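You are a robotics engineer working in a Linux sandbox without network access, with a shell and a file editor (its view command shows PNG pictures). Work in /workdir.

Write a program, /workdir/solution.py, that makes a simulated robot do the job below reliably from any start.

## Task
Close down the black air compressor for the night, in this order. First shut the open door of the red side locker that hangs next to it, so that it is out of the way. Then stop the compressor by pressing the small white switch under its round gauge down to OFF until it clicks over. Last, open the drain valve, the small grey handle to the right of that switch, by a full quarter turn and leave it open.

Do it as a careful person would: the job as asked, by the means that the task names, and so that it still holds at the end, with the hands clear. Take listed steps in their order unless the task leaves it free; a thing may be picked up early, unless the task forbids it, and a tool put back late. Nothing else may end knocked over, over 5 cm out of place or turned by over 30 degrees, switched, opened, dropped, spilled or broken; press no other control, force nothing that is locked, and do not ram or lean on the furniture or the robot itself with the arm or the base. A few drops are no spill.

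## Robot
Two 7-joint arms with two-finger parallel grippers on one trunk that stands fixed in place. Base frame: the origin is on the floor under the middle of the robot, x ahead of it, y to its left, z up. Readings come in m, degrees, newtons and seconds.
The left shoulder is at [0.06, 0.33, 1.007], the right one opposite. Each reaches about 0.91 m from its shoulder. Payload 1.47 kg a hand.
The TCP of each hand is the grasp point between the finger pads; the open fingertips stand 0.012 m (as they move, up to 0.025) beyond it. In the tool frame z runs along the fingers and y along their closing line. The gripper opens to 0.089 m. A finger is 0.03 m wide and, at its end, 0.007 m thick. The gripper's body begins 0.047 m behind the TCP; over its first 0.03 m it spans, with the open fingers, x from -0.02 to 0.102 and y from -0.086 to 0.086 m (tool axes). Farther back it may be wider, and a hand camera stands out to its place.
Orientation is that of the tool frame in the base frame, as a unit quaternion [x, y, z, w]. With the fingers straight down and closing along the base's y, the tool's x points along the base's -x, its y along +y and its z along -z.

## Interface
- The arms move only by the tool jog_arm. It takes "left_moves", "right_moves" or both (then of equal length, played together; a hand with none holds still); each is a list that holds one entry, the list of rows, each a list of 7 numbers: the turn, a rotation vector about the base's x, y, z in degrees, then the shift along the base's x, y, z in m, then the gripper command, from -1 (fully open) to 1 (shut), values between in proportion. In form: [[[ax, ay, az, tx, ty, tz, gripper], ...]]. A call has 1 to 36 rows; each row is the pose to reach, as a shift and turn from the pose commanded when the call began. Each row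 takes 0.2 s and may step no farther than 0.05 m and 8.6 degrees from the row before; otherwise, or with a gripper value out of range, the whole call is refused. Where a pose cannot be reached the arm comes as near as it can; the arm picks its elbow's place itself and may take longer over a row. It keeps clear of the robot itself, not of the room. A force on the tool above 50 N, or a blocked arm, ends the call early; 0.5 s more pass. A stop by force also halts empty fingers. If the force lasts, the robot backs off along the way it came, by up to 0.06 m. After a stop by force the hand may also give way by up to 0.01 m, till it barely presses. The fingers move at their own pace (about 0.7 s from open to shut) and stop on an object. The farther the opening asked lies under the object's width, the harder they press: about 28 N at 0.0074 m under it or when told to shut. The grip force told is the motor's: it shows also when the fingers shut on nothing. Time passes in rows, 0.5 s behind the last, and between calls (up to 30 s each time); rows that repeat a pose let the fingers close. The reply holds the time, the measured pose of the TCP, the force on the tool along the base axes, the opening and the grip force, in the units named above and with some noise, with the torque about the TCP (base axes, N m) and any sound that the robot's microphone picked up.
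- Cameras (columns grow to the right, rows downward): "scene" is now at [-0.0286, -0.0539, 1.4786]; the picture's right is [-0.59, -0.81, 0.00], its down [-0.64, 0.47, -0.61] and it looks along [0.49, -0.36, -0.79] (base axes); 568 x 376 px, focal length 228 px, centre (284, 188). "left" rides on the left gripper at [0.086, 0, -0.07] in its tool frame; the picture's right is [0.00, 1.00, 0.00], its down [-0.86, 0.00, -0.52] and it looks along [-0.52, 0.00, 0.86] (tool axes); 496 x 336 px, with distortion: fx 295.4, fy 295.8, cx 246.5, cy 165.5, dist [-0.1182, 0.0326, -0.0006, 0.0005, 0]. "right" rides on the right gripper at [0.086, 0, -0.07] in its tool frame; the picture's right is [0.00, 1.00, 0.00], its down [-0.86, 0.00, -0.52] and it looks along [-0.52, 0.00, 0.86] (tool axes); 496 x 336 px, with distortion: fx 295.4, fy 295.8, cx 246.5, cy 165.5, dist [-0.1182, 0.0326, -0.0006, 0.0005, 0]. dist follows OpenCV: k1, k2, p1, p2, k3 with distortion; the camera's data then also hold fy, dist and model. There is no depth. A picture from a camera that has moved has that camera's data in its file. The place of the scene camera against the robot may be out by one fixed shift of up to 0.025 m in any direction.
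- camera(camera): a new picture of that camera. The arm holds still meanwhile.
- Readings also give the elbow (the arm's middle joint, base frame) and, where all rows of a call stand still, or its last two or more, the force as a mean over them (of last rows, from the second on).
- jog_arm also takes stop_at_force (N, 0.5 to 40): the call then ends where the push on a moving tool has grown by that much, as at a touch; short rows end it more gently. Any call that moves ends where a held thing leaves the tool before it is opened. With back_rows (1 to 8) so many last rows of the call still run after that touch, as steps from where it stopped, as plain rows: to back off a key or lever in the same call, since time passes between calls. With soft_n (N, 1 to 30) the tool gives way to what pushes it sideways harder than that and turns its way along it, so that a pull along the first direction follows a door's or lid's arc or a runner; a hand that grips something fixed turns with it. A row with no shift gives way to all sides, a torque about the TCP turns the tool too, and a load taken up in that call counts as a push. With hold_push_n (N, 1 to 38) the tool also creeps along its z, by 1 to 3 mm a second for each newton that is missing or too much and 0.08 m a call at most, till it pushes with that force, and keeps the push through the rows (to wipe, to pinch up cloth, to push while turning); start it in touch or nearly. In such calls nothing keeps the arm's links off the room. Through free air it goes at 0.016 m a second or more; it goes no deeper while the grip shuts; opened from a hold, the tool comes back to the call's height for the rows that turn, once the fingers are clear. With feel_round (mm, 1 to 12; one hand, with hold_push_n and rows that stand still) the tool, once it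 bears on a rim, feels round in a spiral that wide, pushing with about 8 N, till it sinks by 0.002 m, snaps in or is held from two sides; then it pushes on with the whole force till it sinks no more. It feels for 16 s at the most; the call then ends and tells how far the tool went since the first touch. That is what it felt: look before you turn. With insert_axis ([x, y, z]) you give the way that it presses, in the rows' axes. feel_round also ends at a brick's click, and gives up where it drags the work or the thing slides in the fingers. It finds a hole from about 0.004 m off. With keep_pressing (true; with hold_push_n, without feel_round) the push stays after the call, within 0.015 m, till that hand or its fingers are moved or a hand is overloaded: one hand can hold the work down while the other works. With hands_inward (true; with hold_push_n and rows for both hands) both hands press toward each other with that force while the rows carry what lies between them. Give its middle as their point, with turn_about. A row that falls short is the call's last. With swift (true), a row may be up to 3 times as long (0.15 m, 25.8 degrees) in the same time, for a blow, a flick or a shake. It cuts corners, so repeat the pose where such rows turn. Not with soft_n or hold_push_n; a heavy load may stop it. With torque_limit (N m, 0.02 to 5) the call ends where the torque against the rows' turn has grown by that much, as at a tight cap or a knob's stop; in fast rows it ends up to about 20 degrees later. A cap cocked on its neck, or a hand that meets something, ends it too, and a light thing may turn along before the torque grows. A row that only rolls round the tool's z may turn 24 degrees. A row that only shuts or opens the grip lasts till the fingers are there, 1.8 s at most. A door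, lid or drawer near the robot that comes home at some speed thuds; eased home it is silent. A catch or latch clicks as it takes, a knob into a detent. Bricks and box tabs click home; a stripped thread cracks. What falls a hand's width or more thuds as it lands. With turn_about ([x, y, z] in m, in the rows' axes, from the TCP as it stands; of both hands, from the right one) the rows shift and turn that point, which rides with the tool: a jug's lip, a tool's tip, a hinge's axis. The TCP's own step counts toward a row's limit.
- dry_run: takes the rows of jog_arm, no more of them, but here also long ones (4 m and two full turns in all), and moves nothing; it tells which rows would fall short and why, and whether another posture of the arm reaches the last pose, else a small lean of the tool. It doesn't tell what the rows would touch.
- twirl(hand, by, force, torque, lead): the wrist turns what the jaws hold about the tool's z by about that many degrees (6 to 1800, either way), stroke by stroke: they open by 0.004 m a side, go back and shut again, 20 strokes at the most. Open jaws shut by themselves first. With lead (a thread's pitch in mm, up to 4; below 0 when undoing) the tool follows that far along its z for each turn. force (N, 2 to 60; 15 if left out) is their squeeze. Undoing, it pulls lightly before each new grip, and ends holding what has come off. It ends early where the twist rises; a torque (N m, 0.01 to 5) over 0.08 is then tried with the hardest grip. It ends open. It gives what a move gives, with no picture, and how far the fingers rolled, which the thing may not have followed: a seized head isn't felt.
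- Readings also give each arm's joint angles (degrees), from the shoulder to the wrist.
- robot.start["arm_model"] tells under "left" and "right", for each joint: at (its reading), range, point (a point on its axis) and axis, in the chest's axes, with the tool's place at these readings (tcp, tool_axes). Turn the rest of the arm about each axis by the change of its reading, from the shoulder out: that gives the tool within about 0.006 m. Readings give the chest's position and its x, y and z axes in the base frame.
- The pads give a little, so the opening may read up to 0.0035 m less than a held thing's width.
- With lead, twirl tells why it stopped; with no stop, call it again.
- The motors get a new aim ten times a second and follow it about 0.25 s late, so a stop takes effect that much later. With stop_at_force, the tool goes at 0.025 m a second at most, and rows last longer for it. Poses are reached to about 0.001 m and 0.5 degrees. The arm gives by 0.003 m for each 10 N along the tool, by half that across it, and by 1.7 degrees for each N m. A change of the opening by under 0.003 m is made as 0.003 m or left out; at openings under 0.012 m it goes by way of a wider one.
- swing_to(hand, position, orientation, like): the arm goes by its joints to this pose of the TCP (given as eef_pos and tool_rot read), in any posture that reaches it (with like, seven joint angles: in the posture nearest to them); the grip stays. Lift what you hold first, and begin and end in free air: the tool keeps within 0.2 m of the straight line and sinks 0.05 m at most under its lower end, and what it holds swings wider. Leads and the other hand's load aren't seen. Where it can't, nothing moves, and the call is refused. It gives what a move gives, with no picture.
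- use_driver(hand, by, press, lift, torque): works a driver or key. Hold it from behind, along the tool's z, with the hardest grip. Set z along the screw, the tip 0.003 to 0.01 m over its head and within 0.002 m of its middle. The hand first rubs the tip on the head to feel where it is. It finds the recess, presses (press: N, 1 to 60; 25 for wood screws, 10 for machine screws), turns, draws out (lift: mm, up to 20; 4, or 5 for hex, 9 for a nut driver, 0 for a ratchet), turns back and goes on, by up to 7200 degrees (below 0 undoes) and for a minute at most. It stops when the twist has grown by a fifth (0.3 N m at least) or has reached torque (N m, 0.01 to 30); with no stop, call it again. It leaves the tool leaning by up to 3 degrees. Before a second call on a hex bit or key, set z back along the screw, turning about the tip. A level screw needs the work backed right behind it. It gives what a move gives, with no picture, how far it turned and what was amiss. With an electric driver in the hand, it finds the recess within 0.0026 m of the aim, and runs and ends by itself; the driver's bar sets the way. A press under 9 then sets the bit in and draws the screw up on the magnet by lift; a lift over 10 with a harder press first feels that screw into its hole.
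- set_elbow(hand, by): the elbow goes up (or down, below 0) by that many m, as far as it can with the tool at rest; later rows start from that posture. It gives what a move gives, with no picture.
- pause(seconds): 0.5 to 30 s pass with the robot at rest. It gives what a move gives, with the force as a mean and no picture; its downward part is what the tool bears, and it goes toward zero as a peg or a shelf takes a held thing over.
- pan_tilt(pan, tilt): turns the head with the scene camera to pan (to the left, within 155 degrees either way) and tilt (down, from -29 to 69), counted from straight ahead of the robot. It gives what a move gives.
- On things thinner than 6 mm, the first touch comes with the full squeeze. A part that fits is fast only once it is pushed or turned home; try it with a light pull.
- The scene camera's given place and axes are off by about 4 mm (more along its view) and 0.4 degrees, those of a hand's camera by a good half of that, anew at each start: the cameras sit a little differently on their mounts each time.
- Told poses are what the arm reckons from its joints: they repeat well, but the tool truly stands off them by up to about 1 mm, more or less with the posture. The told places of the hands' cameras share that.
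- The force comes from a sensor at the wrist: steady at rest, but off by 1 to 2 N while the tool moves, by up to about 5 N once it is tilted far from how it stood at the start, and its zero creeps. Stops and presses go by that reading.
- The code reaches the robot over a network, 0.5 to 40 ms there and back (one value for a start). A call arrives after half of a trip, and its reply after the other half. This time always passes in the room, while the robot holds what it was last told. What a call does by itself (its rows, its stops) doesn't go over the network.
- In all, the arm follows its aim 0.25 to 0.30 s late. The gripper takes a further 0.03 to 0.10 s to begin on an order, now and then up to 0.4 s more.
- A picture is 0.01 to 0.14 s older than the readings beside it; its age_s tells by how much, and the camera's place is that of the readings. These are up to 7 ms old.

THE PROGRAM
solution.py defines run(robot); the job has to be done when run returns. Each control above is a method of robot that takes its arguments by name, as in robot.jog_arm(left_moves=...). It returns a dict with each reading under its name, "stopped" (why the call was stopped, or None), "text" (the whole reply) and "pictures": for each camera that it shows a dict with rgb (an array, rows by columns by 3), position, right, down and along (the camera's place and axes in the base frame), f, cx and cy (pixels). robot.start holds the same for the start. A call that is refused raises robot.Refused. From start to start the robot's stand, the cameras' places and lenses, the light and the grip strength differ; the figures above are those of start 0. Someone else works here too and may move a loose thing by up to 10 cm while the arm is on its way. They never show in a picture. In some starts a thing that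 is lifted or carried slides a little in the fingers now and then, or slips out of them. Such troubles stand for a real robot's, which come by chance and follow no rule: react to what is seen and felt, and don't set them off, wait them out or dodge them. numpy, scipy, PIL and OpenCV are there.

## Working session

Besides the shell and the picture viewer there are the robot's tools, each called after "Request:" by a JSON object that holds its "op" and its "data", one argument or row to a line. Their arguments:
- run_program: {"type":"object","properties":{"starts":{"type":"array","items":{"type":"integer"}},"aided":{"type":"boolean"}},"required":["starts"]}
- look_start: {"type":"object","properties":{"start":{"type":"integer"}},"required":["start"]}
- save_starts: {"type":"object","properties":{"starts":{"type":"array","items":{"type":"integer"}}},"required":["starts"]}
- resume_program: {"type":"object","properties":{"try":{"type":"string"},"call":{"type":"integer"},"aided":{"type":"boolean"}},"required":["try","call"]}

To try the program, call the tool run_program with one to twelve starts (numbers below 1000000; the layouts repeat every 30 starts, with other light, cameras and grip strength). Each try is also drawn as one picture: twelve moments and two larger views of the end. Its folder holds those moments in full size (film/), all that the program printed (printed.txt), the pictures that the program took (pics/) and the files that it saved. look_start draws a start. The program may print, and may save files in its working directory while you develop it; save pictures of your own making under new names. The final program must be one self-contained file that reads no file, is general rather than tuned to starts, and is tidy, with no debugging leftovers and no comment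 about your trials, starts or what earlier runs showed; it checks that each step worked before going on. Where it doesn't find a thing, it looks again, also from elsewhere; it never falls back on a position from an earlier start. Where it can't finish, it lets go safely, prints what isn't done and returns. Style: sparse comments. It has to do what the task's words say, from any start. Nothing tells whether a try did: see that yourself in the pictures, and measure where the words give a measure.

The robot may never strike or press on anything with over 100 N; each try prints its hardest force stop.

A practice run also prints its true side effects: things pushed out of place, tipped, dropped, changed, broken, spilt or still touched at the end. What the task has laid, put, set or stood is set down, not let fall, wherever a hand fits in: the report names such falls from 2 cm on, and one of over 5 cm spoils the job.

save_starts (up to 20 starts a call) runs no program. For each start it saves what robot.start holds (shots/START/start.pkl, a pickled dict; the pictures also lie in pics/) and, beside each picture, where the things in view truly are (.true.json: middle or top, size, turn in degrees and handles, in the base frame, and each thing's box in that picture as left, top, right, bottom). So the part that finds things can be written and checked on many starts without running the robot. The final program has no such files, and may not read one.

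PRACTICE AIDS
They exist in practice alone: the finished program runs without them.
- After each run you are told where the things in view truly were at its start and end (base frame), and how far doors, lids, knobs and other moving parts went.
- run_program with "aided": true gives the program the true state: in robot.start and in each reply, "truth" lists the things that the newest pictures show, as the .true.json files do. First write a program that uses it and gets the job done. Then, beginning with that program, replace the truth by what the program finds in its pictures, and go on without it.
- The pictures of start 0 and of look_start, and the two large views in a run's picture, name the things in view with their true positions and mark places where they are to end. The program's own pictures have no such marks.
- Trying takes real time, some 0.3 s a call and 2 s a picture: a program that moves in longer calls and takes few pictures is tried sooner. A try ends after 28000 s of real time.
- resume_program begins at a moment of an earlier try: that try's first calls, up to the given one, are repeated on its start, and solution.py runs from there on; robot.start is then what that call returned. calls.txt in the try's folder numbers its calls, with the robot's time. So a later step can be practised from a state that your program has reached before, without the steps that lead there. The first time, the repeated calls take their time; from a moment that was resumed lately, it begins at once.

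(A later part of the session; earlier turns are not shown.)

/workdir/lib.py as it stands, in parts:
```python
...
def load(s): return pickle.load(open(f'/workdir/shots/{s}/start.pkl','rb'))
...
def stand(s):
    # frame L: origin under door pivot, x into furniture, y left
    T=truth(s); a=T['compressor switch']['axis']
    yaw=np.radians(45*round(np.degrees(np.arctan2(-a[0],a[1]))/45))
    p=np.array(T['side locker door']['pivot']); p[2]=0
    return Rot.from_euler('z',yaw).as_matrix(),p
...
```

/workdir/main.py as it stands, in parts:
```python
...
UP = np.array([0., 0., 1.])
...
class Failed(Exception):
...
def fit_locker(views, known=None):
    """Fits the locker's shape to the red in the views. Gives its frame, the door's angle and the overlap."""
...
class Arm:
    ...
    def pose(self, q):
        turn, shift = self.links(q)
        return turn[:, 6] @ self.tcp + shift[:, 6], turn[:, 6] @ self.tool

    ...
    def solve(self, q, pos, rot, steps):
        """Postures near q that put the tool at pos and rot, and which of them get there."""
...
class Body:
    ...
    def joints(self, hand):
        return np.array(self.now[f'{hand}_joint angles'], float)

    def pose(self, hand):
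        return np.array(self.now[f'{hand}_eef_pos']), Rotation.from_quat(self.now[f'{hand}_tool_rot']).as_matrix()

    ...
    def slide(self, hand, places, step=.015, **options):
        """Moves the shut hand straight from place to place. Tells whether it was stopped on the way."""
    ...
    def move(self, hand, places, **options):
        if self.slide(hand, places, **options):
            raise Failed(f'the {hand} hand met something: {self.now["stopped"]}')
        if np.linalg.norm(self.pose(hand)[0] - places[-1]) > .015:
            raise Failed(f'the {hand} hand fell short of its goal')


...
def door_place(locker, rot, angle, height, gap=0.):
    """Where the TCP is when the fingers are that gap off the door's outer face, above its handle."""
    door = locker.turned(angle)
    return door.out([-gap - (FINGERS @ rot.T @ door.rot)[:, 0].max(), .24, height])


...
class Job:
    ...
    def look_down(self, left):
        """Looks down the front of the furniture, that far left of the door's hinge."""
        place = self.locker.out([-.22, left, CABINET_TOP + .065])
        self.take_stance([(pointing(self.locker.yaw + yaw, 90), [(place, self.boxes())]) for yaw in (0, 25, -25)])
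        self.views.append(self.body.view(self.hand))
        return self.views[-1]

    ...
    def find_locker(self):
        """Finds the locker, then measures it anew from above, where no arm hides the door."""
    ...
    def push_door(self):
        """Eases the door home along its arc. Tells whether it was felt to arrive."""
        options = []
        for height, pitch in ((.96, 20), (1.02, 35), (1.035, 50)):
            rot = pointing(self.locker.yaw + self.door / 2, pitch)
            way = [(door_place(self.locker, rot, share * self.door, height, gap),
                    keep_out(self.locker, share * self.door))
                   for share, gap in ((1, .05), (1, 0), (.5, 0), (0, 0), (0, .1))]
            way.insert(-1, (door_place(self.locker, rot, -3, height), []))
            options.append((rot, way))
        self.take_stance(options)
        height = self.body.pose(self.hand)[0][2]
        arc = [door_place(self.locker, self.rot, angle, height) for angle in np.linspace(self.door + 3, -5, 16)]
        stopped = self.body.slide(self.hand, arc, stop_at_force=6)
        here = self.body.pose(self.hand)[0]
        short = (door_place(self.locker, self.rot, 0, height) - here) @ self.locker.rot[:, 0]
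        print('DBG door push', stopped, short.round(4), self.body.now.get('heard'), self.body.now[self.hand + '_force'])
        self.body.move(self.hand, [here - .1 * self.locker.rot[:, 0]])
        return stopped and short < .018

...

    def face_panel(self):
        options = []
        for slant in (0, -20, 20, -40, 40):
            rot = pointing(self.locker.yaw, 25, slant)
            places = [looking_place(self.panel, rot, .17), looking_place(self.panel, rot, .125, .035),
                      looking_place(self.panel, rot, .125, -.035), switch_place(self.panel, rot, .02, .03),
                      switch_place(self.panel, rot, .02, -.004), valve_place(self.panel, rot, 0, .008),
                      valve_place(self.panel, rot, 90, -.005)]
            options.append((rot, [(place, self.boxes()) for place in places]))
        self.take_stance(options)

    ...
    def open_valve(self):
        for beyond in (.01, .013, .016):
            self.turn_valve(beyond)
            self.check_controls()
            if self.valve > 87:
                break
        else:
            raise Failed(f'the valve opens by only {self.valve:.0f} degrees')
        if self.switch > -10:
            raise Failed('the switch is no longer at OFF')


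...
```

Request:
{"op": "run_program", "data": {
  "starts": [105,225,126,84,219,192,22,26]
}}

```text
start 105: the program ran to its end; ended at 138 s after 99 calls; force stops 0; side effects: none; picture: runs/021_start105/film.png
truly, at the start (base frame, m): side locker door middle [0.319, 0.562, 0.7], turned to 40.0 degrees (shut 0.0, open 100.0); compressor switch middle [0.596, 0.377, 0.653], turned to 25.0 degrees (shut -25.0, open 25.0); drain valve middle [0.649, 0.317, 0.65], turned to -0.0 degrees (shut 0.0, open 90.0); pressure needle middle [0.606, 0.38, 0.787], turned to -107.2 degrees (shut -135.0, open 135.0)
truly, at the end (base frame, m): side locker door middle [0.369, 0.655, 0.7], turned to -0.0 degrees (shut 0.0, open 100.0); compressor switch middle [0.596, 0.377, 0.637], turned to -24.9 degrees (shut -25.0, open 25.0); drain valve middle [0.656, 0.31, 0.66], turned to 90.0 degrees (shut 0.0, open 90.0); pressure needle middle [0.606, 0.379, 0.795], turned to -64.1 degrees (shut -135.0, open 135.0)
truly, parts that move: side locker door turns from 0 (shut) to 100 (open) degrees: 40 at the start, -0 to 40 on the way, -0 at the end; compressor switch turns from -25 (shut) to 25 (open) degrees: 25 at the start, -24.9 to 25 on the way, -24.9 at the end; drain valve turns from 0 (shut) to 90 (open) degrees: -0 at the start, -0 to 90 on the way, 90 at the end; pressure needle turns from -135 (shut) to 135 (open) degrees: -107.2 at the start, -107.2 to 108.4 on the way, -64.1 at the end
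DBG locker [0.4812 0.5361 0.    ] 45.96 37.8 0.934
DBG stance left [   1.  -47.  -14.  124.  -10.  101. -145.] [55, None, 55, None, 52, None]
DBG travel right [  39.   22.    6.   56.   -2.  103. -136.] [[-70.0, -20.0, 0.0, 80.0, 0.0, 80.0, 0.0]] 4.1
DBG hop right [-15.   1.   3.  68.  -1.  91. -68.] [ -4.   0.  -8.  68.  -1.  91. -68.] 0.017
DBG travel left [-52. -17.  12. 101.   4.  95. 140.] [[1.0, -47.0, -14.0, 124.0, -10.0, 101.0, -145.0]] 17.4
DBG locker [0.4737 0.5366 0.    ] 44.96 38.6 0.952
DBG stance left [-17. -56.  26. 164. 143. -50.  87.] [None, None, 25, None, 24, None]
DBG travel left [   3.  -47.  -15.  124.  -11.  101. -144.] [[-17.0, -56.0, 26.0, 164.0, 143.0, -50.0, 87.0]] 37.5
DBG door push True -0.0021 click [-0.6, -0.9, -0.2]
DBG stance left [ -35.  -45.    4.  125.    3.  100. -142.] [50, None, 50, None, 43, None]
DBG travel left [-31. -49.   0. 162. 120. -31.  77.] [[-29.0, -45.0, -4.0, 151.0, 98.0, -20.0, 32.0], [-29.0, -52.0, -8.0, 138.0, 62.0, 32.0, -22.0], [-37.0, -44.0, -4.0, 126.0, 30.0, 67.0, -93.0], [-35.0, -45.0, 4.0, 125.0, 3.0, 100.0, -142.0]] 67.0
DBG door -0.637618636721131 0.9315239910181804
DBG spots [([-0.011, -0.203, 0.645], 0.74), ([0.009, -0.171, 0.645], 0.34), ([-0.008, -0.207, 0.643], 0.72), ([-0.007, -0.209, 0.644], 0.71)]
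DBG stance left [  12.   41.   24.  129. -101.   77.  -17.] [63, None, 45, None, 51, None, 9, None, None, None]
DBG travel left [ -34.  -46.    3.  125.    2.  100. -141.] [[-11.0, -16.0, 2.0, 128.0, -32.0, 92.0, -105.0], [-0.0, 4.0, 13.0, 132.0, -63.0, 76.0, -48.0], [12.0, 41.0, 24.0, 129.0, -101.0, 77.0, -17.0]] 84.5
DBG controls [0.606  0.3838 0.6445] 24.8 -0.6 0.79
DBG switch 0.02 False click [0.0, -0.2, 0.0]
DBG controls [0.6068 0.3841 0.6439] -21.2 -0.6 0.94
DBG arc [-1.4 -1.7 -4.7]
DBG end [-0.0023  0.0001  0.0029] [-2.2 -1.2 -0.5] True
DBG controls [0.6065 0.3847 0.6441] -24.1 89.9 0.94
The door is shut, the switch is OFF and the drain valve is open.

start 225: the program ran to its end; ended at 138 s after 99 calls; force stops 0; side effects: none; picture: runs/021_start225/film.png
truly, at the start (base frame, m): side locker door middle [0.319, 0.562, 0.7], turned to 40.0 degrees (shut 0.0, open 100.0); compressor switch middle [0.596, 0.377, 0.653], turned to 25.0 degrees (shut -25.0, open 25.0); drain valve middle [0.649, 0.317, 0.65], turned to -0.0 degrees (shut 0.0, open 90.0); pressure needle middle [0.606, 0.38, 0.787], turned to -106.7 degrees (shut -135.0, open 135.0)
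truly, at the end (base frame, m): side locker door middle [0.369, 0.655, 0.7], turned to -0.0 degrees (shut 0.0, open 100.0); compressor switch middle [0.596, 0.377, 0.637], turned to -24.9 degrees (shut -25.0, open 25.0); drain valve middle [0.656, 0.31, 0.66], turned to 90.0 degrees (shut 0.0, open 90.0); pressure needle middle [0.606, 0.379, 0.794], turned to -67.3 degrees (shut -135.0, open 135.0)
truly, parts that move: side locker door turns from 0 (shut) to 100 (open) degrees: 40 at the start, -0 to 40 on the way, -0 at the end; compressor switch turns from -25 (shut) to 25 (open) degrees: 25 at the start, -24.9 to 25 on the way, -24.9 at the end; drain valve turns from 0 (shut) to 90 (open) degrees: -0 at the start, -0 to 90 on the way, 90 at the end; pressure needle turns from -135 (shut) to 135 (open) degrees: -106.7 at the start, -106.7 to 108.4 on the way, -67.3 at the end
DBG locker [0.4898 0.5547 0.    ] 46.07 51.0 0.92
DBG stance left [ -13.  -42.   -9.  123.   -6.   99. -129.] [57, None, 57, None, 55, None]
DBG travel right [  41.   46.    5.   19.   -4.  115. -137.] [[-70.0, -20.0, 0.0, 80.0, 0.0, 80.0, 0.0]] 2.6
DBG travel left [-35. -13.  13. 100.   3.  93. 158.] [[-13.0, -42.0, -9.0, 123.0, -6.0, 99.0, -129.0]] 15.0
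DBG locker [0.4701 0.543  0.    ] 45.71 39.6 0.939
DBG stance left [-19. -55.  27. 163. 144. -51.  87.] [None, None, 26, None, 24, None]
DBG travel left [ -12.  -42.  -10.  123.   -6.   99. -129.] [[-19.0, -55.0, 27.0, 163.0, 144.0, -51.0, 87.0]] 36.0
DBG door push True -0.003 click [-0.5, -1.0, 0.5]
DBG stance left [ -36.  -45.    3.  125.    3.  100. -142.] [49, None, 50, None, 43, None]
DBG travel left [-33. -48.   1. 162. 119. -31.  78.] [[-31.0, -45.0, -3.0, 151.0, 98.0, -19.0, 33.0], [-31.0, -52.0, -8.0, 139.0, 62.0, 33.0, -22.0], [-38.0, -44.0, -4.0, 126.0, 29.0, 67.0, -93.0], [-36.0, -45.0, 3.0, 125.0, 3.0, 100.0, -142.0]] 64.9
DBG door -0.13263556302423996 0.8958608612306925
DBG spots [([-0.013, -0.204, 0.646], 0.73), ([-0.012, -0.21, 0.644], 0.68), ([-0.012, -0.206, 0.643], 0.72), ([-0.013, -0.207, 0.644], 0.72)]
DBG stance left [  12.   41.   24.  129. -100.   77.  -17.] [63, None, 45, None, 51, None, 9, None, None, None]
DBG travel left [ -34.  -45.    2.  125.    2.  100. -141.] [[-20.0, -9.0, 15.0, 118.0, -33.0, 97.0, -94.0], [3.0, 27.0, 27.0, 128.0, -70.0, 100.0, -53.0], [12.0, 41.0, 24.0, 129.0, -100.0, 77.0, -17.0]] 82.4
DBG controls [0.6057 0.3883 0.6457] 24.0 -0.4 0.82
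DBG switch 0.02 False click [0.2, -0.1, 0.1]
DBG controls [0.6059 0.3882 0.6445] -22.2 0.1 0.92
DBG arc [-2.8  0.2 -4.6]
DBG end [-0.003  -0.0005  0.0014] [-1.5 -0.3  0.1] True
DBG controls [0.6047 0.387  0.6465] -25.0 89.5 0.9
The door is shut, the switch is OFF and the drain valve is open.

start 126: the program ran to its end; ended at 113 s after 74 calls; force stops 0; side effects: none; picture: runs/021_start126/film.png
truly, at the start (base frame, m): side locker door middle [0.319, 0.562, 0.7], turned to 40.0 degrees (shut 0.0, open 100.0); compressor switch middle [0.596, 0.377, 0.653], turned to 25.0 degrees (shut -25.0, open 25.0); drain valve middle [0.649, 0.317, 0.65], turned to -0.0 degrees (shut 0.0, open 90.0); pressure needle middle [0.606, 0.38, 0.787], turned to -107.0 degrees (shut -135.0, open 135.0)
truly, at the end (base frame, m): side locker door middle [0.369, 0.655, 0.7], turned to -0.0 degrees (shut 0.0, open 100.0); compressor switch middle [0.596, 0.377, 0.637], turned to -25.0 degrees (shut -25.0, open 25.0); drain valve middle [0.656, 0.31, 0.66], turned to 90.0 degrees (shut 0.0, open 90.0); pressure needle middle [0.607, 0.379, 0.796], turned to -56.7 degrees (shut -135.0, open 135.0)
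truly, parts that move: side locker door turns from 0 (shut) to 100 (open) degrees: 40 at the start, -0 to 40 on the way, -0 at the end; compressor switch turns from -25 (shut) to 25 (open) degrees: 25 at the start, -25 to 25 on the way, -25 at the end; drain valve turns from 0 (shut) to 90 (open) degrees: -0 at the start, -0 to 90 on the way, 90 at the end; pressure needle turns from -135 (shut) to 135 (open) degrees: -107 at the start, -107 to 108.4 on the way, -56.7 at the end
DBG locker [0.4732 0.5422 0.    ] 44.9 41.4 0.886
DBG stance left [-65. -49.  18. 124.  14. 103. 150.] [53, None, 54, None, 55, None]
DBG travel right [  40.   24.    7.   52.   -3.  104. -134.] [[-70.0, -20.0, 0.0, 80.0, 0.0, 80.0, 0.0]] 4.0
DBG hop right [-21.  -0.   3.  68.  -1.  91. -60.] [ -6.  -0. -12.  68.  -1.  91. -60.] 0.022
DBG travel left [-54. -26.  22. 107.  10.  97. 148.] [[-65.0, -49.0, 18.0, 124.0, 14.0, 103.0, 150.0]] 16.2
DBG locker [0.4696 0.5397 0.    ] 44.72 39.2 0.925
DBG stance left [-17. -57.  25. 164. 143. -51.  86.] [None, None, 31, None, 27, None]
DBG travel left [-65. -49.  18. 124.  14. 103. 150.] [[-42.0, -62.0, 29.0, 144.0, 60.0, 43.0, 119.0], [-25.0, -67.0, 23.0, 145.0, 98.0, 4.0, 96.0], [-17.0, -57.0, 25.0, 164.0, 143.0, -51.0, 86.0]] 18.1
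DBG door push True -0.0014 click [1.6, -0.8, 0.5]
DBG stance left [ -21.  -46.   -4.  125.   -3.  100. -135.] [48, None, 50, None, 45, None]
DBG travel left [-31. -49.  -1. 162. 119. -31.  77.] [[-16.0, -53.0, 5.0, 154.0, 105.0, 4.0, 40.0], [-24.0, -48.0, -10.0, 141.0, 60.0, 56.0, -39.0], [-14.0, -43.0, -5.0, 133.0, 28.0, 82.0, -94.0], [-21.0, -46.0, -4.0, 125.0, -3.0, 100.0, -135.0]] 42.8
DBG door -0.9491915553120025 0.909005421352468
DBG spots [([-0.014, -0.201, 0.645], 0.76), ([-0.008, -0.209, 0.643], 0.68), ([-0.007, -0.206, 0.643], 0.65), ([-0.005, -0.213, 0.644], 0.71)]
DBG stance left [   2.   44.   35.  131. -105.   84.  -17.] [63, None, 45, None, 52, None, 3, None, 22, None]
DBG travel left [ -18.  -46.   -6.  125.   -4.  100. -133.] [[-6.0, -27.0, 5.0, 133.0, -29.0, 90.0, -106.0], [-5.0, 21.0, 25.0, 133.0, -62.0, 90.0, -47.0], [2.0, 44.0, 35.0, 131.0, -105.0, 84.0, -17.0]] 59.1
DBG controls [0.6076 0.3892 0.6417] 25.4 0.2 0.83
DBG switch 0.02 True click [1.7, 0.0, 0.2]
DBG controls [0.6069 0.388  0.6419] -21.4 -2.0 0.94
DBG arc [-1.4 -2.2 -5.4]
DBG end [-0.0013  0.0003  0.0045] [ 3.5 -3.6 -5.4] False
DBG controls [0.6076 0.388  0.642 ] -22.6 89.6 0.93
The door is shut, the switch is OFF and the drain valve is open.

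start 84: the program ran to its end; ended at 117 s after 74 calls; force stops 0; side effects: none; picture: runs/021_start84/film.png
truly, at the start (base frame, m): side locker door middle [0.673, 0.121, 0.7], turned to 40.0 degrees (shut 0.0, open 100.0); compressor switch middle [0.738, -0.205, 0.653], turned to 25.0 degrees (shut -25.0, open 25.0); drain valve middle [0.733, -0.285, 0.65], turned to -0.0 degrees (shut 0.0, open 90.0); pressure needle middle [0.747, -0.21, 0.787], turned to -106.3 degrees (shut -135.0, open 135.0)
truly, at the end (base frame, m): side locker door middle [0.774, 0.152, 0.7], turned to -0.0 degrees (shut 0.0, open 100.0); compressor switch middle [0.738, -0.205, 0.637], turned to -25.0 degrees (shut -25.0, open 25.0); drain valve middle [0.733, -0.295, 0.66], turned to 90.0 degrees (shut 0.0, open 90.0); pressure needle middle [0.747, -0.211, 0.795], turned to -61.6 degrees (shut -135.0, open 135.0)
truly, parts that move: side locker door turns from 0 (shut) to 100 (open) degrees: 40 at the start, -0 to 40 on the way, -0 at the end; compressor switch turns from -25 (shut) to 25 (open) degrees: 25 at the start, -25 to 25 on the way, -25 at the end; drain valve turns from 0 (shut) to 90 (open) degrees: -0 at the start, -0 to 90 on the way, 90 at the end; pressure needle turns from -135 (shut) to 135 (open) degrees: -106.3 at the start, -106.3 to 108.4 on the way, -61.6 at the end
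DBG locker [ 0.7617 -0.0036  0.    ] -0.03 39.0 0.925
DBG stance left [ -15.   29.   66.   65.  -27.  101. -137.] [71, None, 69, None, 54, None]
DBG travel right [  87.  -18.  -62.   91.  -16.   98. -157.] [[-70.0, -20.0, 0.0, 80.0, 0.0, 80.0, 0.0]] 4.5
DBG travel left [   8.   13.   16.   68.   -4.   99. -158.] [[-15.0, 29.0, 66.0, 65.0, -27.0, 101.0, -137.0]] 16.9
DBG locker [ 0.7608 -0.0025  0.    ] -0.05 39.2 0.936
DBG stance left [ -25.    3.   64.  137. -101.   57.  -45.] [62, 59, 54, None, 44, None]
DBG travel left [ -15.   29.   66.   65.  -26.  101. -137.] [[-14.0, 17.0, 67.0, 89.0, -73.0, 76.0, -86.0], [-25.0, 3.0, 64.0, 137.0, -101.0, 57.0, -45.0]] 21.0
DBG door push True -0.0056 click [-1.6, 0.0, 0.0]
DBG stance left [ -19.   40.   86.   64.  -42.  107. -129.] [64, None, 61, None, 51, None]
DBG travel left [ -29.   10.   49.  130. -119.   46.  -44.] [[-19.0, 40.0, 86.0, 64.0, -42.0, 107.0, -129.0]] 42.2
DBG door 0.9376577862210745 0.9314590465554498
DBG spots [([-0.005, -0.204, 0.645], 0.71), ([-0.013, -0.201, 0.646], 0.48), ([-0.008, -0.207, 0.642], 0.65), ([-0.009, -0.207, 0.642], 0.68)]
DBG stance right [  24.   41.    6.  125. -124.   61.  -25.] [None, 46, None, 55, None, 34, None, 36, None, 33]
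DBG travel left [ -19.   38.   83.   64.  -39.  106. -131.] [[-70.0, -20.0, 0.0, 80.0, 0.0, 80.0, 0.0]] 48.5
DBG travel right [-68. -20.  -1.  80.  -1.  80.   1.] [[24.0, 41.0, 6.0, 125.0, -124.0, 61.0, -25.0]] 60.7
DBG hop right [-38.   0.   1.  95. -42.  74.  -8.] [-48.   0.  12.  95. -42.  74.  -8.] 0.016
DBG controls [ 0.7475 -0.2035  0.6433] 24.5 -0.0 0.78
DBG switch 0.02 False click [-1.1, -1.0, 0.4]
DBG controls [ 0.7472 -0.2038  0.6416] -18.8 -0.9 0.97
DBG arc [ 0.9  1.9 -3.8]
DBG end [-0.0008 -0.0009  0.0064] [-3.4 -2.6 -1.3] False
DBG controls [ 0.746  -0.2037  0.6433] -21.9 89.2 0.95
The door is shut, the switch is OFF and the drain valve is open.

start 219: the program ran to its end; ended at 119 s after 79 calls; force stops 0; side effects: none; picture: runs/021_start219/film.png
truly, at the start (base frame, m): side locker door middle [0.562, -0.319, 0.7], turned to 40.0 degrees (shut 0.0, open 100.0); compressor switch middle [0.377, -0.596, 0.653], turned to 25.0 degrees (shut -25.0, open 25.0); drain valve middle [0.317, -0.649, 0.65], turned to -0.0 degrees (shut 0.0, open 90.0); pressure needle middle [0.38, -0.606, 0.787], turned to -107.2 degrees (shut -135.0, open 135.0)
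truly, at the end (base frame, m): side locker door middle [0.655, -0.369, 0.7], turned to -0.0 degrees (shut 0.0, open 100.0); compressor switch middle [0.377, -0.596, 0.637], turned to -25.0 degrees (shut -25.0, open 25.0); drain valve middle [0.31, -0.656, 0.66], turned to 90.0 degrees (shut 0.0, open 90.0)
truly, parts that move: side locker door turns from 0 (shut) to 100 (open) degrees: 40 at the start, -0 to 40 on the way, -0 at the end; compressor switch turns from -25 (shut) to 25 (open) degrees: 25 at the start, -25 to 25 on the way, -25 at the end; drain valve turns from 0 (shut) to 90 (open) degrees: -0 at the start, -0 to 90 on the way, 90 at the end; pressure needle turns from -135 (shut) to 135 (open) degrees: -107.2 at the start, -107.2 to 108.4 on the way, 108.4 at the end
DBG locker [ 0.5441 -0.4728  0.    ] -45.26 40.2 0.926
DBG stance right [ -11.  -16.   17.  104.    5.   91. -129.] [None, 65, None, 57, None, 58]
DBG travel left [  33.   21.   15.   57.   -6.  102. -134.] [[-70.0, -20.0, 0.0, 80.0, 0.0, 80.0, 0.0]] 4.0
DBG hop left [-13.   3.   8.  67.  -3.  92. -74.] [  0.   2.  -6.  68.  -2.  92. -75.] 0.02
DBG hop left [-24.  -2.   7.  70.  -2.  90. -60.] [ -6.  -2. -11.  70.  -3.  90. -59.] 0.028
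DBG travel right [-54. -20.  16. 104.   5.  96. 141.] [[-11.0, -16.0, 17.0, 104.0, 5.0, 91.0, -129.0]] 16.3
DBG locker [ 0.5429 -0.4735  0.    ] -45.11 39.8 0.933
DBG stance right [ 10. -17.  23. 154. -97.  49. -43.] [59, 54, None, 52, None, 45]
DBG travel right [  -7.  -16.   14.  104.    4.   91. -128.] [[-1.0, -13.0, 21.0, 140.0, -53.0, 70.0, -91.0], [10.0, -17.0, 23.0, 154.0, -97.0, 49.0, -43.0]] 36.2
DBG door push True 0.0015 click [-5.5, 6.0, 2.0]
DBG stance right [  -2.  -16.   10.  104.    3.   91. -127.] [None, 66, None, 59, None, 59]
DBG travel right [   6.    8.   20.  130. -107.   51.  -46.] [[-2.0, -16.0, 10.0, 104.0, 3.0, 91.0, -127.0]] 57.6
DBG door 0.2923685085216785 0.9345596747131337
DBG spots [([-0.014, -0.203, 0.644], 0.86), ([-0.1, -0.605, 0.645], -0.0), ([-0.011, -0.207, 0.643], 0.67), ([-0.011, -0.207, 0.643], 0.67)]
DBG stance right [  4.  40.  10. 144. -82.  77. -13.] [None, None, None, None, None, None, None, 36, None, 29]
DBG travel right [  -2.  -16.   10.  104.    3.   91. -127.] [[4.0, 40.0, 10.0, 144.0, -82.0, 77.0, -13.0]] 66.1
DBG controls [ 0.3891 -0.6084  0.6462] 22.7 -0.2 0.91
DBG switch 0.02 False click [-2.8, 2.7, 10.3]
DBG controls [ 0.3887 -0.6074  0.6443] -21.0 -1.8 0.97
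DBG arc [ 2.2  0.1 -5.2]
DBG end [-0.0015  0.0001  0.0012] [-5.4  6.5  5.4] True
DBG controls [ 0.3884 -0.6067  0.6449] -22.8 89.6 0.96
The door is shut, the switch is OFF and the drain valve is open.

start 192: the program ran to its end; ended at 123 s after 81 calls; force stops 0; side effects: none; picture: runs/021_start192/film.png
truly, at the start (base frame, m): side locker door middle [0.562, -0.319, 0.7], turned to 40.0 degrees (shut 0.0, open 100.0); compressor switch middle [0.377, -0.596, 0.653], turned to 25.0 degrees (shut -25.0, open 25.0); pressure needle middle [0.38, -0.606, 0.787], turned to -107.0 degrees (shut -135.0, open 135.0)
truly, at the end (base frame, m): side locker door middle [0.655, -0.369, 0.7], turned to -0.0 degrees (shut 0.0, open 100.0); compressor switch middle [0.377, -0.596, 0.637], turned to -25.0 degrees (shut -25.0, open 25.0); drain valve middle [0.31, -0.656, 0.66], turned to 90.0 degrees (shut 0.0, open 90.0); pressure needle middle [0.38, -0.606, 0.793], turned to -74.7 degrees (shut -135.0, open 135.0)
truly, parts that move: side locker door turns from 0 (shut) to 100 (open) degrees: 40 at the start, -0 to 40 on the way, -0 at the end; compressor switch turns from -25 (shut) to 25 (open) degrees: 25 at the start, -25 to 25 on the way, -25 at the end; pressure needle turns from -135 (shut) to 135 (open) degrees: -107 at the start, -107 to 108.4 on the way, -74.7 at the end; drain valve turns from 0 (shut) to 90 (open) degrees: -0 at the start, -0 to 90 on the way, 90 at the end
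DBG locker [ 0.5402 -0.4696  0.    ] -44.8 38.7 0.928
DBG stance right [ -23.  -18.   26.  105.    8.   92. -132.] [None, 64, None, 57, None, 57]
DBG travel left [  27.   15.   17.   66.   -4.  100. -138.] [[-70.0, -20.0, 0.0, 80.0, 0.0, 80.0, 0.0]] 4.0
DBG hop left [ -2.   4.  12.  70.  -3.  94. -96.] [  9.   4.  -0.  71.  -2.  94. -97.] 0.017
DBG hop left [-12.   1.  10.  72.  -3.  92. -83.] [  4.   1.  -6.  72.  -2.  92. -83.] 0.023
DBG hop left [-22.  -3.   8.  73.  -2.  90. -69.] [ -2.  -2. -10.  73.  -3.  90. -68.] 0.029
DBG travel right [-72. -15.  41.  95.  10.  96. 149.] [[-23.0, -18.0, 26.0, 105.0, 8.0, 92.0, -132.0]] 18.0
DBG locker [ 0.5363 -0.4723  0.    ] -44.89 38.4 0.934
DBG stance right [ -2. -18.  35. 154. -95.  46. -43.] [59, 54, None, 52, None, 46]
DBG travel right [ -24.  -18.   27.  105.    8.   92. -133.] [[-15.0, -15.0, 33.0, 140.0, -49.0, 69.0, -93.0], [-2.0, -18.0, 35.0, 154.0, -95.0, 46.0, -43.0]] 38.3
DBG door push True -0.0033 click [-0.8, -0.1, -0.2]
DBG stance right [  -5.  -17.   12.  106.    4.   91. -128.] [None, 66, None, 59, None, 59]
DBG travel right [  -6.    8.   32.  130. -107.   52.  -46.] [[2.0, -22.0, 31.0, 123.0, -53.0, 77.0, -91.0], [-5.0, -17.0, 12.0, 106.0, 4.0, 91.0, -128.0]] 60.0
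DBG door 0.29853214939537437 0.9484875560514725
DBG spots [([-0.007, -0.205, 0.645], 0.71), ([-0.096, -0.604, 0.645], -0.0), ([-0.008, -0.21, 0.643], 0.72), ([-0.009, -0.209, 0.643], 0.73)]
DBG stance right [ -1.  40.  14. 145. -84.  79. -11.] [None, None, None, None, None, None, None, 35, None, 29]
DBG travel right [  -6.  -17.   13.  106.    4.   91. -128.] [[-1.0, 40.0, 14.0, 145.0, -84.0, 79.0, -11.0]] 68.5
DBG controls [ 0.3847 -0.6074  0.6461] 23.0 -0.1 0.89
DBG switch 0.02 False click [-1.5, 0.4, 1.7]
DBG controls [ 0.384  -0.6062  0.6445] -20.1 -1.7 0.96
DBG arc [-0.1  1.9 -3.9]
DBG end [-0.0002 -0.0008  0.0022] [-0.9  0.1 -1. ] True
DBG controls [ 0.3841 -0.6064  0.6454] -22.7 89.7 0.94
The door is shut, the switch is OFF and the drain valve is open.

start 22: the program ran to its end; ended at 123 s after 80 calls; force stops 0; side effects: none; picture: runs/021_start22/film.png
truly, at the start (base frame, m): side locker door middle [0.673, 0.121, 0.7], turned to 40.0 degrees (shut 0.0, open 100.0); compressor switch middle [0.738, -0.205, 0.653], turned to 25.0 degrees (shut -25.0, open 25.0); drain valve middle [0.733, -0.285, 0.65], turned to -0.0 degrees (shut 0.0, open 90.0)
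truly, at the end (base frame, m): side locker door middle [0.774, 0.152, 0.7], turned to -0.0 degrees (shut 0.0, open 100.0); compressor switch middle [0.738, -0.205, 0.637], turned to -25.0 degrees (shut -25.0, open 25.0); drain valve middle [0.733, -0.295, 0.66], turned to 90.0 degrees (shut 0.0, open 90.0); pressure needle middle [0.747, -0.21, 0.793], turned to -76.1 degrees (shut -135.0, open 135.0)
truly, parts that move: side locker door turns from 0 (shut) to 100 (open) degrees: 40 at the start, -0 to 40 on the way, -0 at the end; compressor switch turns from -25 (shut) to 25 (open) degrees: 25 at the start, -25 to 25 on the way, -25 at the end; drain valve turns from 0 (shut) to 90 (open) degrees: -0 at the start, -0 to 90 on the way, 90 at the end; pressure needle turns from -135 (shut) to 135 (open) degrees: -13.8 at the start, -76.1 to 108.4 on the way, -76.1 at the end; top tool chest drawer slides from 0 (shut) to 302 (open) mm: 0 at the start, 0 to 0 on the way, 0 at the end; second tool chest drawer slides from 0 (shut) to 302 (open) mm: 0 at the start, 0 to 0 on the way, 0 at the end; third tool chest drawer slides from 0 (shut) to 302 (open) mm: 0 at the start, 0 to 0 on the way, 0 at the end
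DBG locker [ 0.767  -0.0026  0.    ] -0.04 39.7 0.918
DBG stance left [  58.   23.  -44.   64.   16.   98. -137.] [64, None, 64, None, 46, None]
DBG travel right [  80.  -30.  -42.  102.  -20.  100. -142.] [[-70.0, -20.0, 0.0, 80.0, 0.0, 80.0, 0.0]] 4.1
DBG travel left [ 125.  -22.  -84.   81.  -23.  100. -144.] [[58.0, 23.0, -44.0, 64.0, 16.0, 98.0, -137.0]] 15.4
DBG locker [ 0.7663 -0.0015  0.    ] 0.06 39.8 0.911
DBG stance left [ 76.   3. -38. 136. -99.  53. -44.] [60, 58, 53, None, 41, None]
DBG travel left [  58.   23.  -45.   64.   17.   99. -137.] [[62.0, 16.0, -46.0, 78.0, -23.0, 101.0, -108.0], [82.0, 3.0, -34.0, 96.0, -64.0, 83.0, -81.0], [76.0, 3.0, -38.0, 136.0, -99.0, 53.0, -44.0]] 20.4
DBG door push True -0.0005 click [-3.9, -0.5, 1.0]
DBG stance left [  57.   22.  -42.   65.   15.   98. -136.] [59, None, 60, None, 45, None]
DBG travel left [  57.    9.  -41.  129. -116.   36.  -38.] [[47.0, 10.0, -40.0, 122.0, -90.0, 46.0, -57.0], [49.0, 3.0, -38.0, 92.0, -27.0, 76.0, -106.0], [57.0, 22.0, -42.0, 65.0, 15.0, 98.0, -136.0]] 42.7
DBG door -0.4356178823554913 0.9060437548427654
DBG spots [([-0.007, -0.203, 0.645], 0.89), ([-0.08, -0.087, 0.645], 0.43), ([-0.009, -0.211, 0.644], 0.69), ([-0.01, -0.213, 0.644], 0.68)]
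DBG stance right [  35.   42.   -6.  123. -121.   54.  -21.] [None, 47, None, 55, None, 34, None, 36, None, 33]
DBG travel left [  54.   21.  -38.   65.   13.   98. -135.] [[-70.0, -20.0, 0.0, 80.0, 0.0, 80.0, 0.0]] 52.7
DBG hop left [ -8.   1. -19.  73.   6.  89. -68.] [  7.   1. -34.  72.   7.  89. -68.] 0.022
DBG travel right [-69. -20.  -1.  80.  -0.  80.   0.] [[35.0, 42.0, -6.0, 123.0, -121.0, 54.0, -21.0]] 67.4
DBG controls [ 0.7549 -0.2033  0.646 ] 24.2 0.9 0.85
DBG switch 0.02 False click [-0.8, -0.1, 1.2]
DBG controls [ 0.7543 -0.2035  0.6444] -19.6 -0.6 0.98
DBG arc [-1.8  2.7 -4.1]
DBG end [-0.0023 -0.0016  0.0013] [ -1.2  -1.  -15.6] False
DBG controls [ 0.7535 -0.2038  0.6461] -22.6 89.4 0.95
The door is shut, the switch is OFF and the drain valve is open.

start 26: the program ran to its end; ended at 117 s after 77 calls; force stops 0; side effects: none; picture: runs/021_start26/film.png
truly, at the start (base frame, m): side locker door middle [0.673, 0.121, 0.7], turned to 40.0 degrees (shut 0.0, open 100.0); compressor switch middle [0.738, -0.205, 0.653], turned to 25.0 degrees (shut -25.0, open 25.0); drain valve middle [0.733, -0.285, 0.65], turned to -0.0 degrees (shut 0.0, open 90.0); pressure needle middle [0.747, -0.21, 0.787], turned to -106.5 degrees (shut -135.0, open 135.0)
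truly, at the end (base frame, m): side locker door middle [0.774, 0.152, 0.7], turned to -0.0 degrees (shut 0.0, open 100.0); compressor switch middle [0.738, -0.205, 0.637], turned to -25.0 degrees (shut -25.0, open 25.0); drain valve middle [0.733, -0.295, 0.66], turned to 90.0 degrees (shut 0.0, open 90.0); pressure needle middle [0.747, -0.21, 0.793], turned to -75.9 degrees (shut -135.0, open 135.0)
truly, parts that move: side locker door turns from 0 (shut) to 100 (open) degrees: 40 at the start, -0 to 40 on the way, -0 at the end; compressor switch turns from -25 (shut) to 25 (open) degrees: 25 at the start, -25 to 25 on the way, -25 at the end; drain valve turns from 0 (shut) to 90 (open) degrees: -0 at the start, -0 to 90 on the way, 90 at the end; pressure needle turns from -135 (shut) to 135 (open) degrees: -106.5 at the start, -106.5 to 108.4 on the way, -75.9 at the end
DBG locker [ 0.7663 -0.0013  0.    ] 0.36 40.0 0.924
DBG stance left [  31.   18.   -4.   65.    1.   97. -128.] [67, None, 68, None, 50, None]
DBG travel right [ 130.  -34.  -91.   68.  -36.  108. -154.] [[-70.0, -20.0, 0.0, 80.0, 0.0, 80.0, 0.0]] 4.1
DBG travel left [  40.  -12.  -14.   97.   -3.   95. -154.] [[31.0, 18.0, -4.0, 65.0, 1.0, 97.0, -128.0]] 19.4
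DBG locker [ 0.7656 -0.0018  0.    ] 0.33 39.5 0.927
DBG stance left [ 35.   2.   4. 136. -99.  55. -45.] [61, 59, 54, None, 43, None]
DBG travel left [  30.   18.   -3.   65.    1.   97. -128.] [[43.0, -6.0, 2.0, 104.0, -55.0, 67.0, -93.0], [35.0, 2.0, 4.0, 136.0, -99.0, 55.0, -45.0]] 22.2
DBG door push True -0.0024 click [1.8, -1.3, -0.4]
DBG stance left [ -18.   40.   85.   63.  -43.  108. -129.] [61, None, 61, None, 47, None]
DBG travel left [  26.    7.   -8.  129. -117.   40.  -40.] [[-18.0, 40.0, 85.0, 63.0, -43.0, 108.0, -129.0]] 43.4
DBG door 0.1583808725793063 0.9322570861579985
DBG spots [([-0.011, -0.197, 0.645], 0.71), ([-0.013, -0.205, 0.644], 0.64), ([-0.012, -0.209, 0.644], 0.68), ([-0.012, -0.208, 0.643], 0.64)]
DBG stance right [  24.   41.    6.  124. -123.   61.  -25.] [None, 47, None, 55, None, 34, None, 36, None, 33]
DBG travel left [ -18.   38.   83.   63.  -40.  107. -130.] [[-70.0, -20.0, 0.0, 80.0, 0.0, 80.0, 0.0]] 50.5
DBG travel right [-69. -20.  -1.  80.  -0.  80.   0.] [[24.0, 41.0, 6.0, 124.0, -123.0, 61.0, -25.0]] 62.0
DBG controls [ 0.7528 -0.2029  0.6458] 22.9 0.7 0.91
DBG switch 0.02 False click [0.2, 0.4, 1.5]
DBG controls [ 0.7533 -0.2035  0.6444] -20.6 0.0 0.98
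DBG arc [-1.8  1.9 -4.8]
DBG end [-0.0016 -0.0012  0.001 ] [ -1.3   0.2 -15.3] False
DBG controls [ 0.7521 -0.2034  0.6453] -22.6 90.5 0.94
The door is shut, the switch is OFF and the drain valve is open.
```

```bash
cd /workdir && python - <<'E'
s=open('main.py').read()
old=s[s.index("        height = self.body.pose(self.hand)[0][2]\n"):s.index("    def face_panel(self):")]
new='''        height, inward = self.body.pose(self.hand)[0][2], self.locker.rot[:, 0]
        angles = np.linspace(self.door + 3, -5, 16)
        arc = [door_place(self.locker, self.rot, angle, height) for angle in angles]
        stopped = self.body.slide(self.hand, arc, stop_at_force=6)
        here = self.body.pose(self.hand)[0]
        print('DBG door push', stopped, np.interp(here @ inward, arc @ inward, angles), self.body.now.get('heard'))
        self.door = max(np.interp(here @ inward, arc @ inward, angles), 0)
        self.body.move(self.hand, [here - .1 * inward])
        return stopped and self.door < 4

    def shut_door(self):
        self.find_locker()
        for _ in range(3):
            home = self.push_door()
            for left in (.08, -.05):
                _, angle, overlap = fit_locker([self.look_down(left)], self.locker)
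                print('DBG door', angle, overlap)
                if overlap > .7:
                    self.door = max(angle, 0)
                    break
            if home and self.door < 4:
                self.door = 0
                return
        raise Failed('the door does not stay shut')

'''
s=s.replace(old,new)
s=s.replace("for beyond in (.01, .013, .016):","for beyond in (.013, .016, .019):")
open('main.py','w').write(s)
E
cat > t26.py <<'E'
import sys,os,numpy as np,lib,main as M
np.set_printoptions(suppress=True,linewidth=200)
class R: pass
rows=[]
for n in sorted(map(int,os.listdir('shots'))):
    try: st=lib.load(n); Rm,p=lib.stand(n)
    except Exception as e: continue
    r=R(); r.start=st; b=M.Body(r)
    for h in M.HANDS:
        a=b.arms[h]; q=b.joints(h)[None]; pos,rot=b.pose(h); top=0
        for z in np.arange(pos[2],1.3,.005):
            q2,ok=a.solve(q,[*pos[:2],z],rot,6)
            if not ok[0]: break
            q=q2; top=z
        rows.append((round(top,3),n,h,pos.round(2),b.joints(h).round()))
rows.sort(key=lambda r:r[0])
for r in rows[:10]: print(*r)
E
python t26.py
```

```text
1.128 168 left [ 0.57 -0.01  0.96] [  14.   30.   26.   80.  -13.   72. -139.]
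1.138 225 right [0.51 0.07 0.98] [  39.   26.    4.   80.   -2.   74. -137.]
1.17 243 right [0.52 0.02 0.99] [  24.   22.   17.   86.   -7.   73. -138.]
1.173 93 right [0.45 0.09 0.98] [  43.   20.    5.   88.   -2.   72. -132.]
1.173 306 right [0.45 0.09 1.  ] [  42.   20.    5.   86.   -2.   75. -132.]
1.174 303 right [0.45 0.09 0.99] [  43.   20.    4.   88.   -2.   72. -132.]
1.175 195 right [0.45 0.09 0.97] [  43.   20.    4.   90.   -2.   70. -132.]
1.176 156 right [0.51 0.03 1.04] [  27.   20.   15.   80.   -5.   80. -138.]
1.178 228 left [ 0.46 -0.08  1.01] [  42.   19.    5.   86.   -2.   75. -133.]
1.178 363 right [0.49 0.04 0.98] [  32.   20.   11.   90.   -4.   71. -137.]
```

```bash
cd /workdir && cat > inject.py <<'E'


# ---- temporary: fake one miss at every stage
_n = dict(locker=0, push=0, spot=0, switch=0, valve=0, controls=0)
_fit, _spot, _slide, _fc = fit_locker, spot_panel, Body.slide, fit_controls
def fit_locker(views, known=None):
    r = _fit(views, known); _n['locker'] += 1
    if _n['locker'] in (1, 2, 4, 6):
        print('FAKE locker miss', r[0].origin.round(3), r[1:]); return r[0], r[1], .3
    return r
def slide(self, hand, places, step=.015, **o):
    if o.get('stop_at_force') == 6 and len(places) == 16:
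        _n['push'] += 1
        if _n['push'] == 1: places = places[:9]; print('FAKE short push')
    if o.get('stop_at_force') == 8 and step == .0015:
        _n['switch'] += 1
        if _n['switch'] == 1: places = [places[0] + .018 * UP]; print('FAKE short press')
    if o.get('stop_at_force') == 22:
        _n['valve'] += 1
        if _n['valve'] == 1:
            _slide(self, hand, places[:12], step, **o); print('FAKE stall'); return True
    return _slide(self, hand, places, step, **o)
Body.slide = slide
_find = Job.find_controls
def find_controls(self):
    _n['limit'] = len([v for v in self.views if v.on_hand]) + 1
    _find(self)
Job.find_controls = find_controls
def spot_panel(view, locker):
    r = _spot(view, locker); _n['spot'] += 1
    if _n['spot'] <= _n['limit']:
        print('FAKE spot miss', round(r[1], 2)); return r[0], .2
    return r
def fit_controls(views, panel):
    r = _fc(views, panel); _n['controls'] += 1
    if _n['controls'] in (1, 2):
        print('FAKE controls miss', r[0].origin.round(4), np.round(r[1:], 2)); return *r[:3], .2
    return r
E
cat main.py inject.py > solution.py && python -c "import solution"
```

```text
(no output)
```

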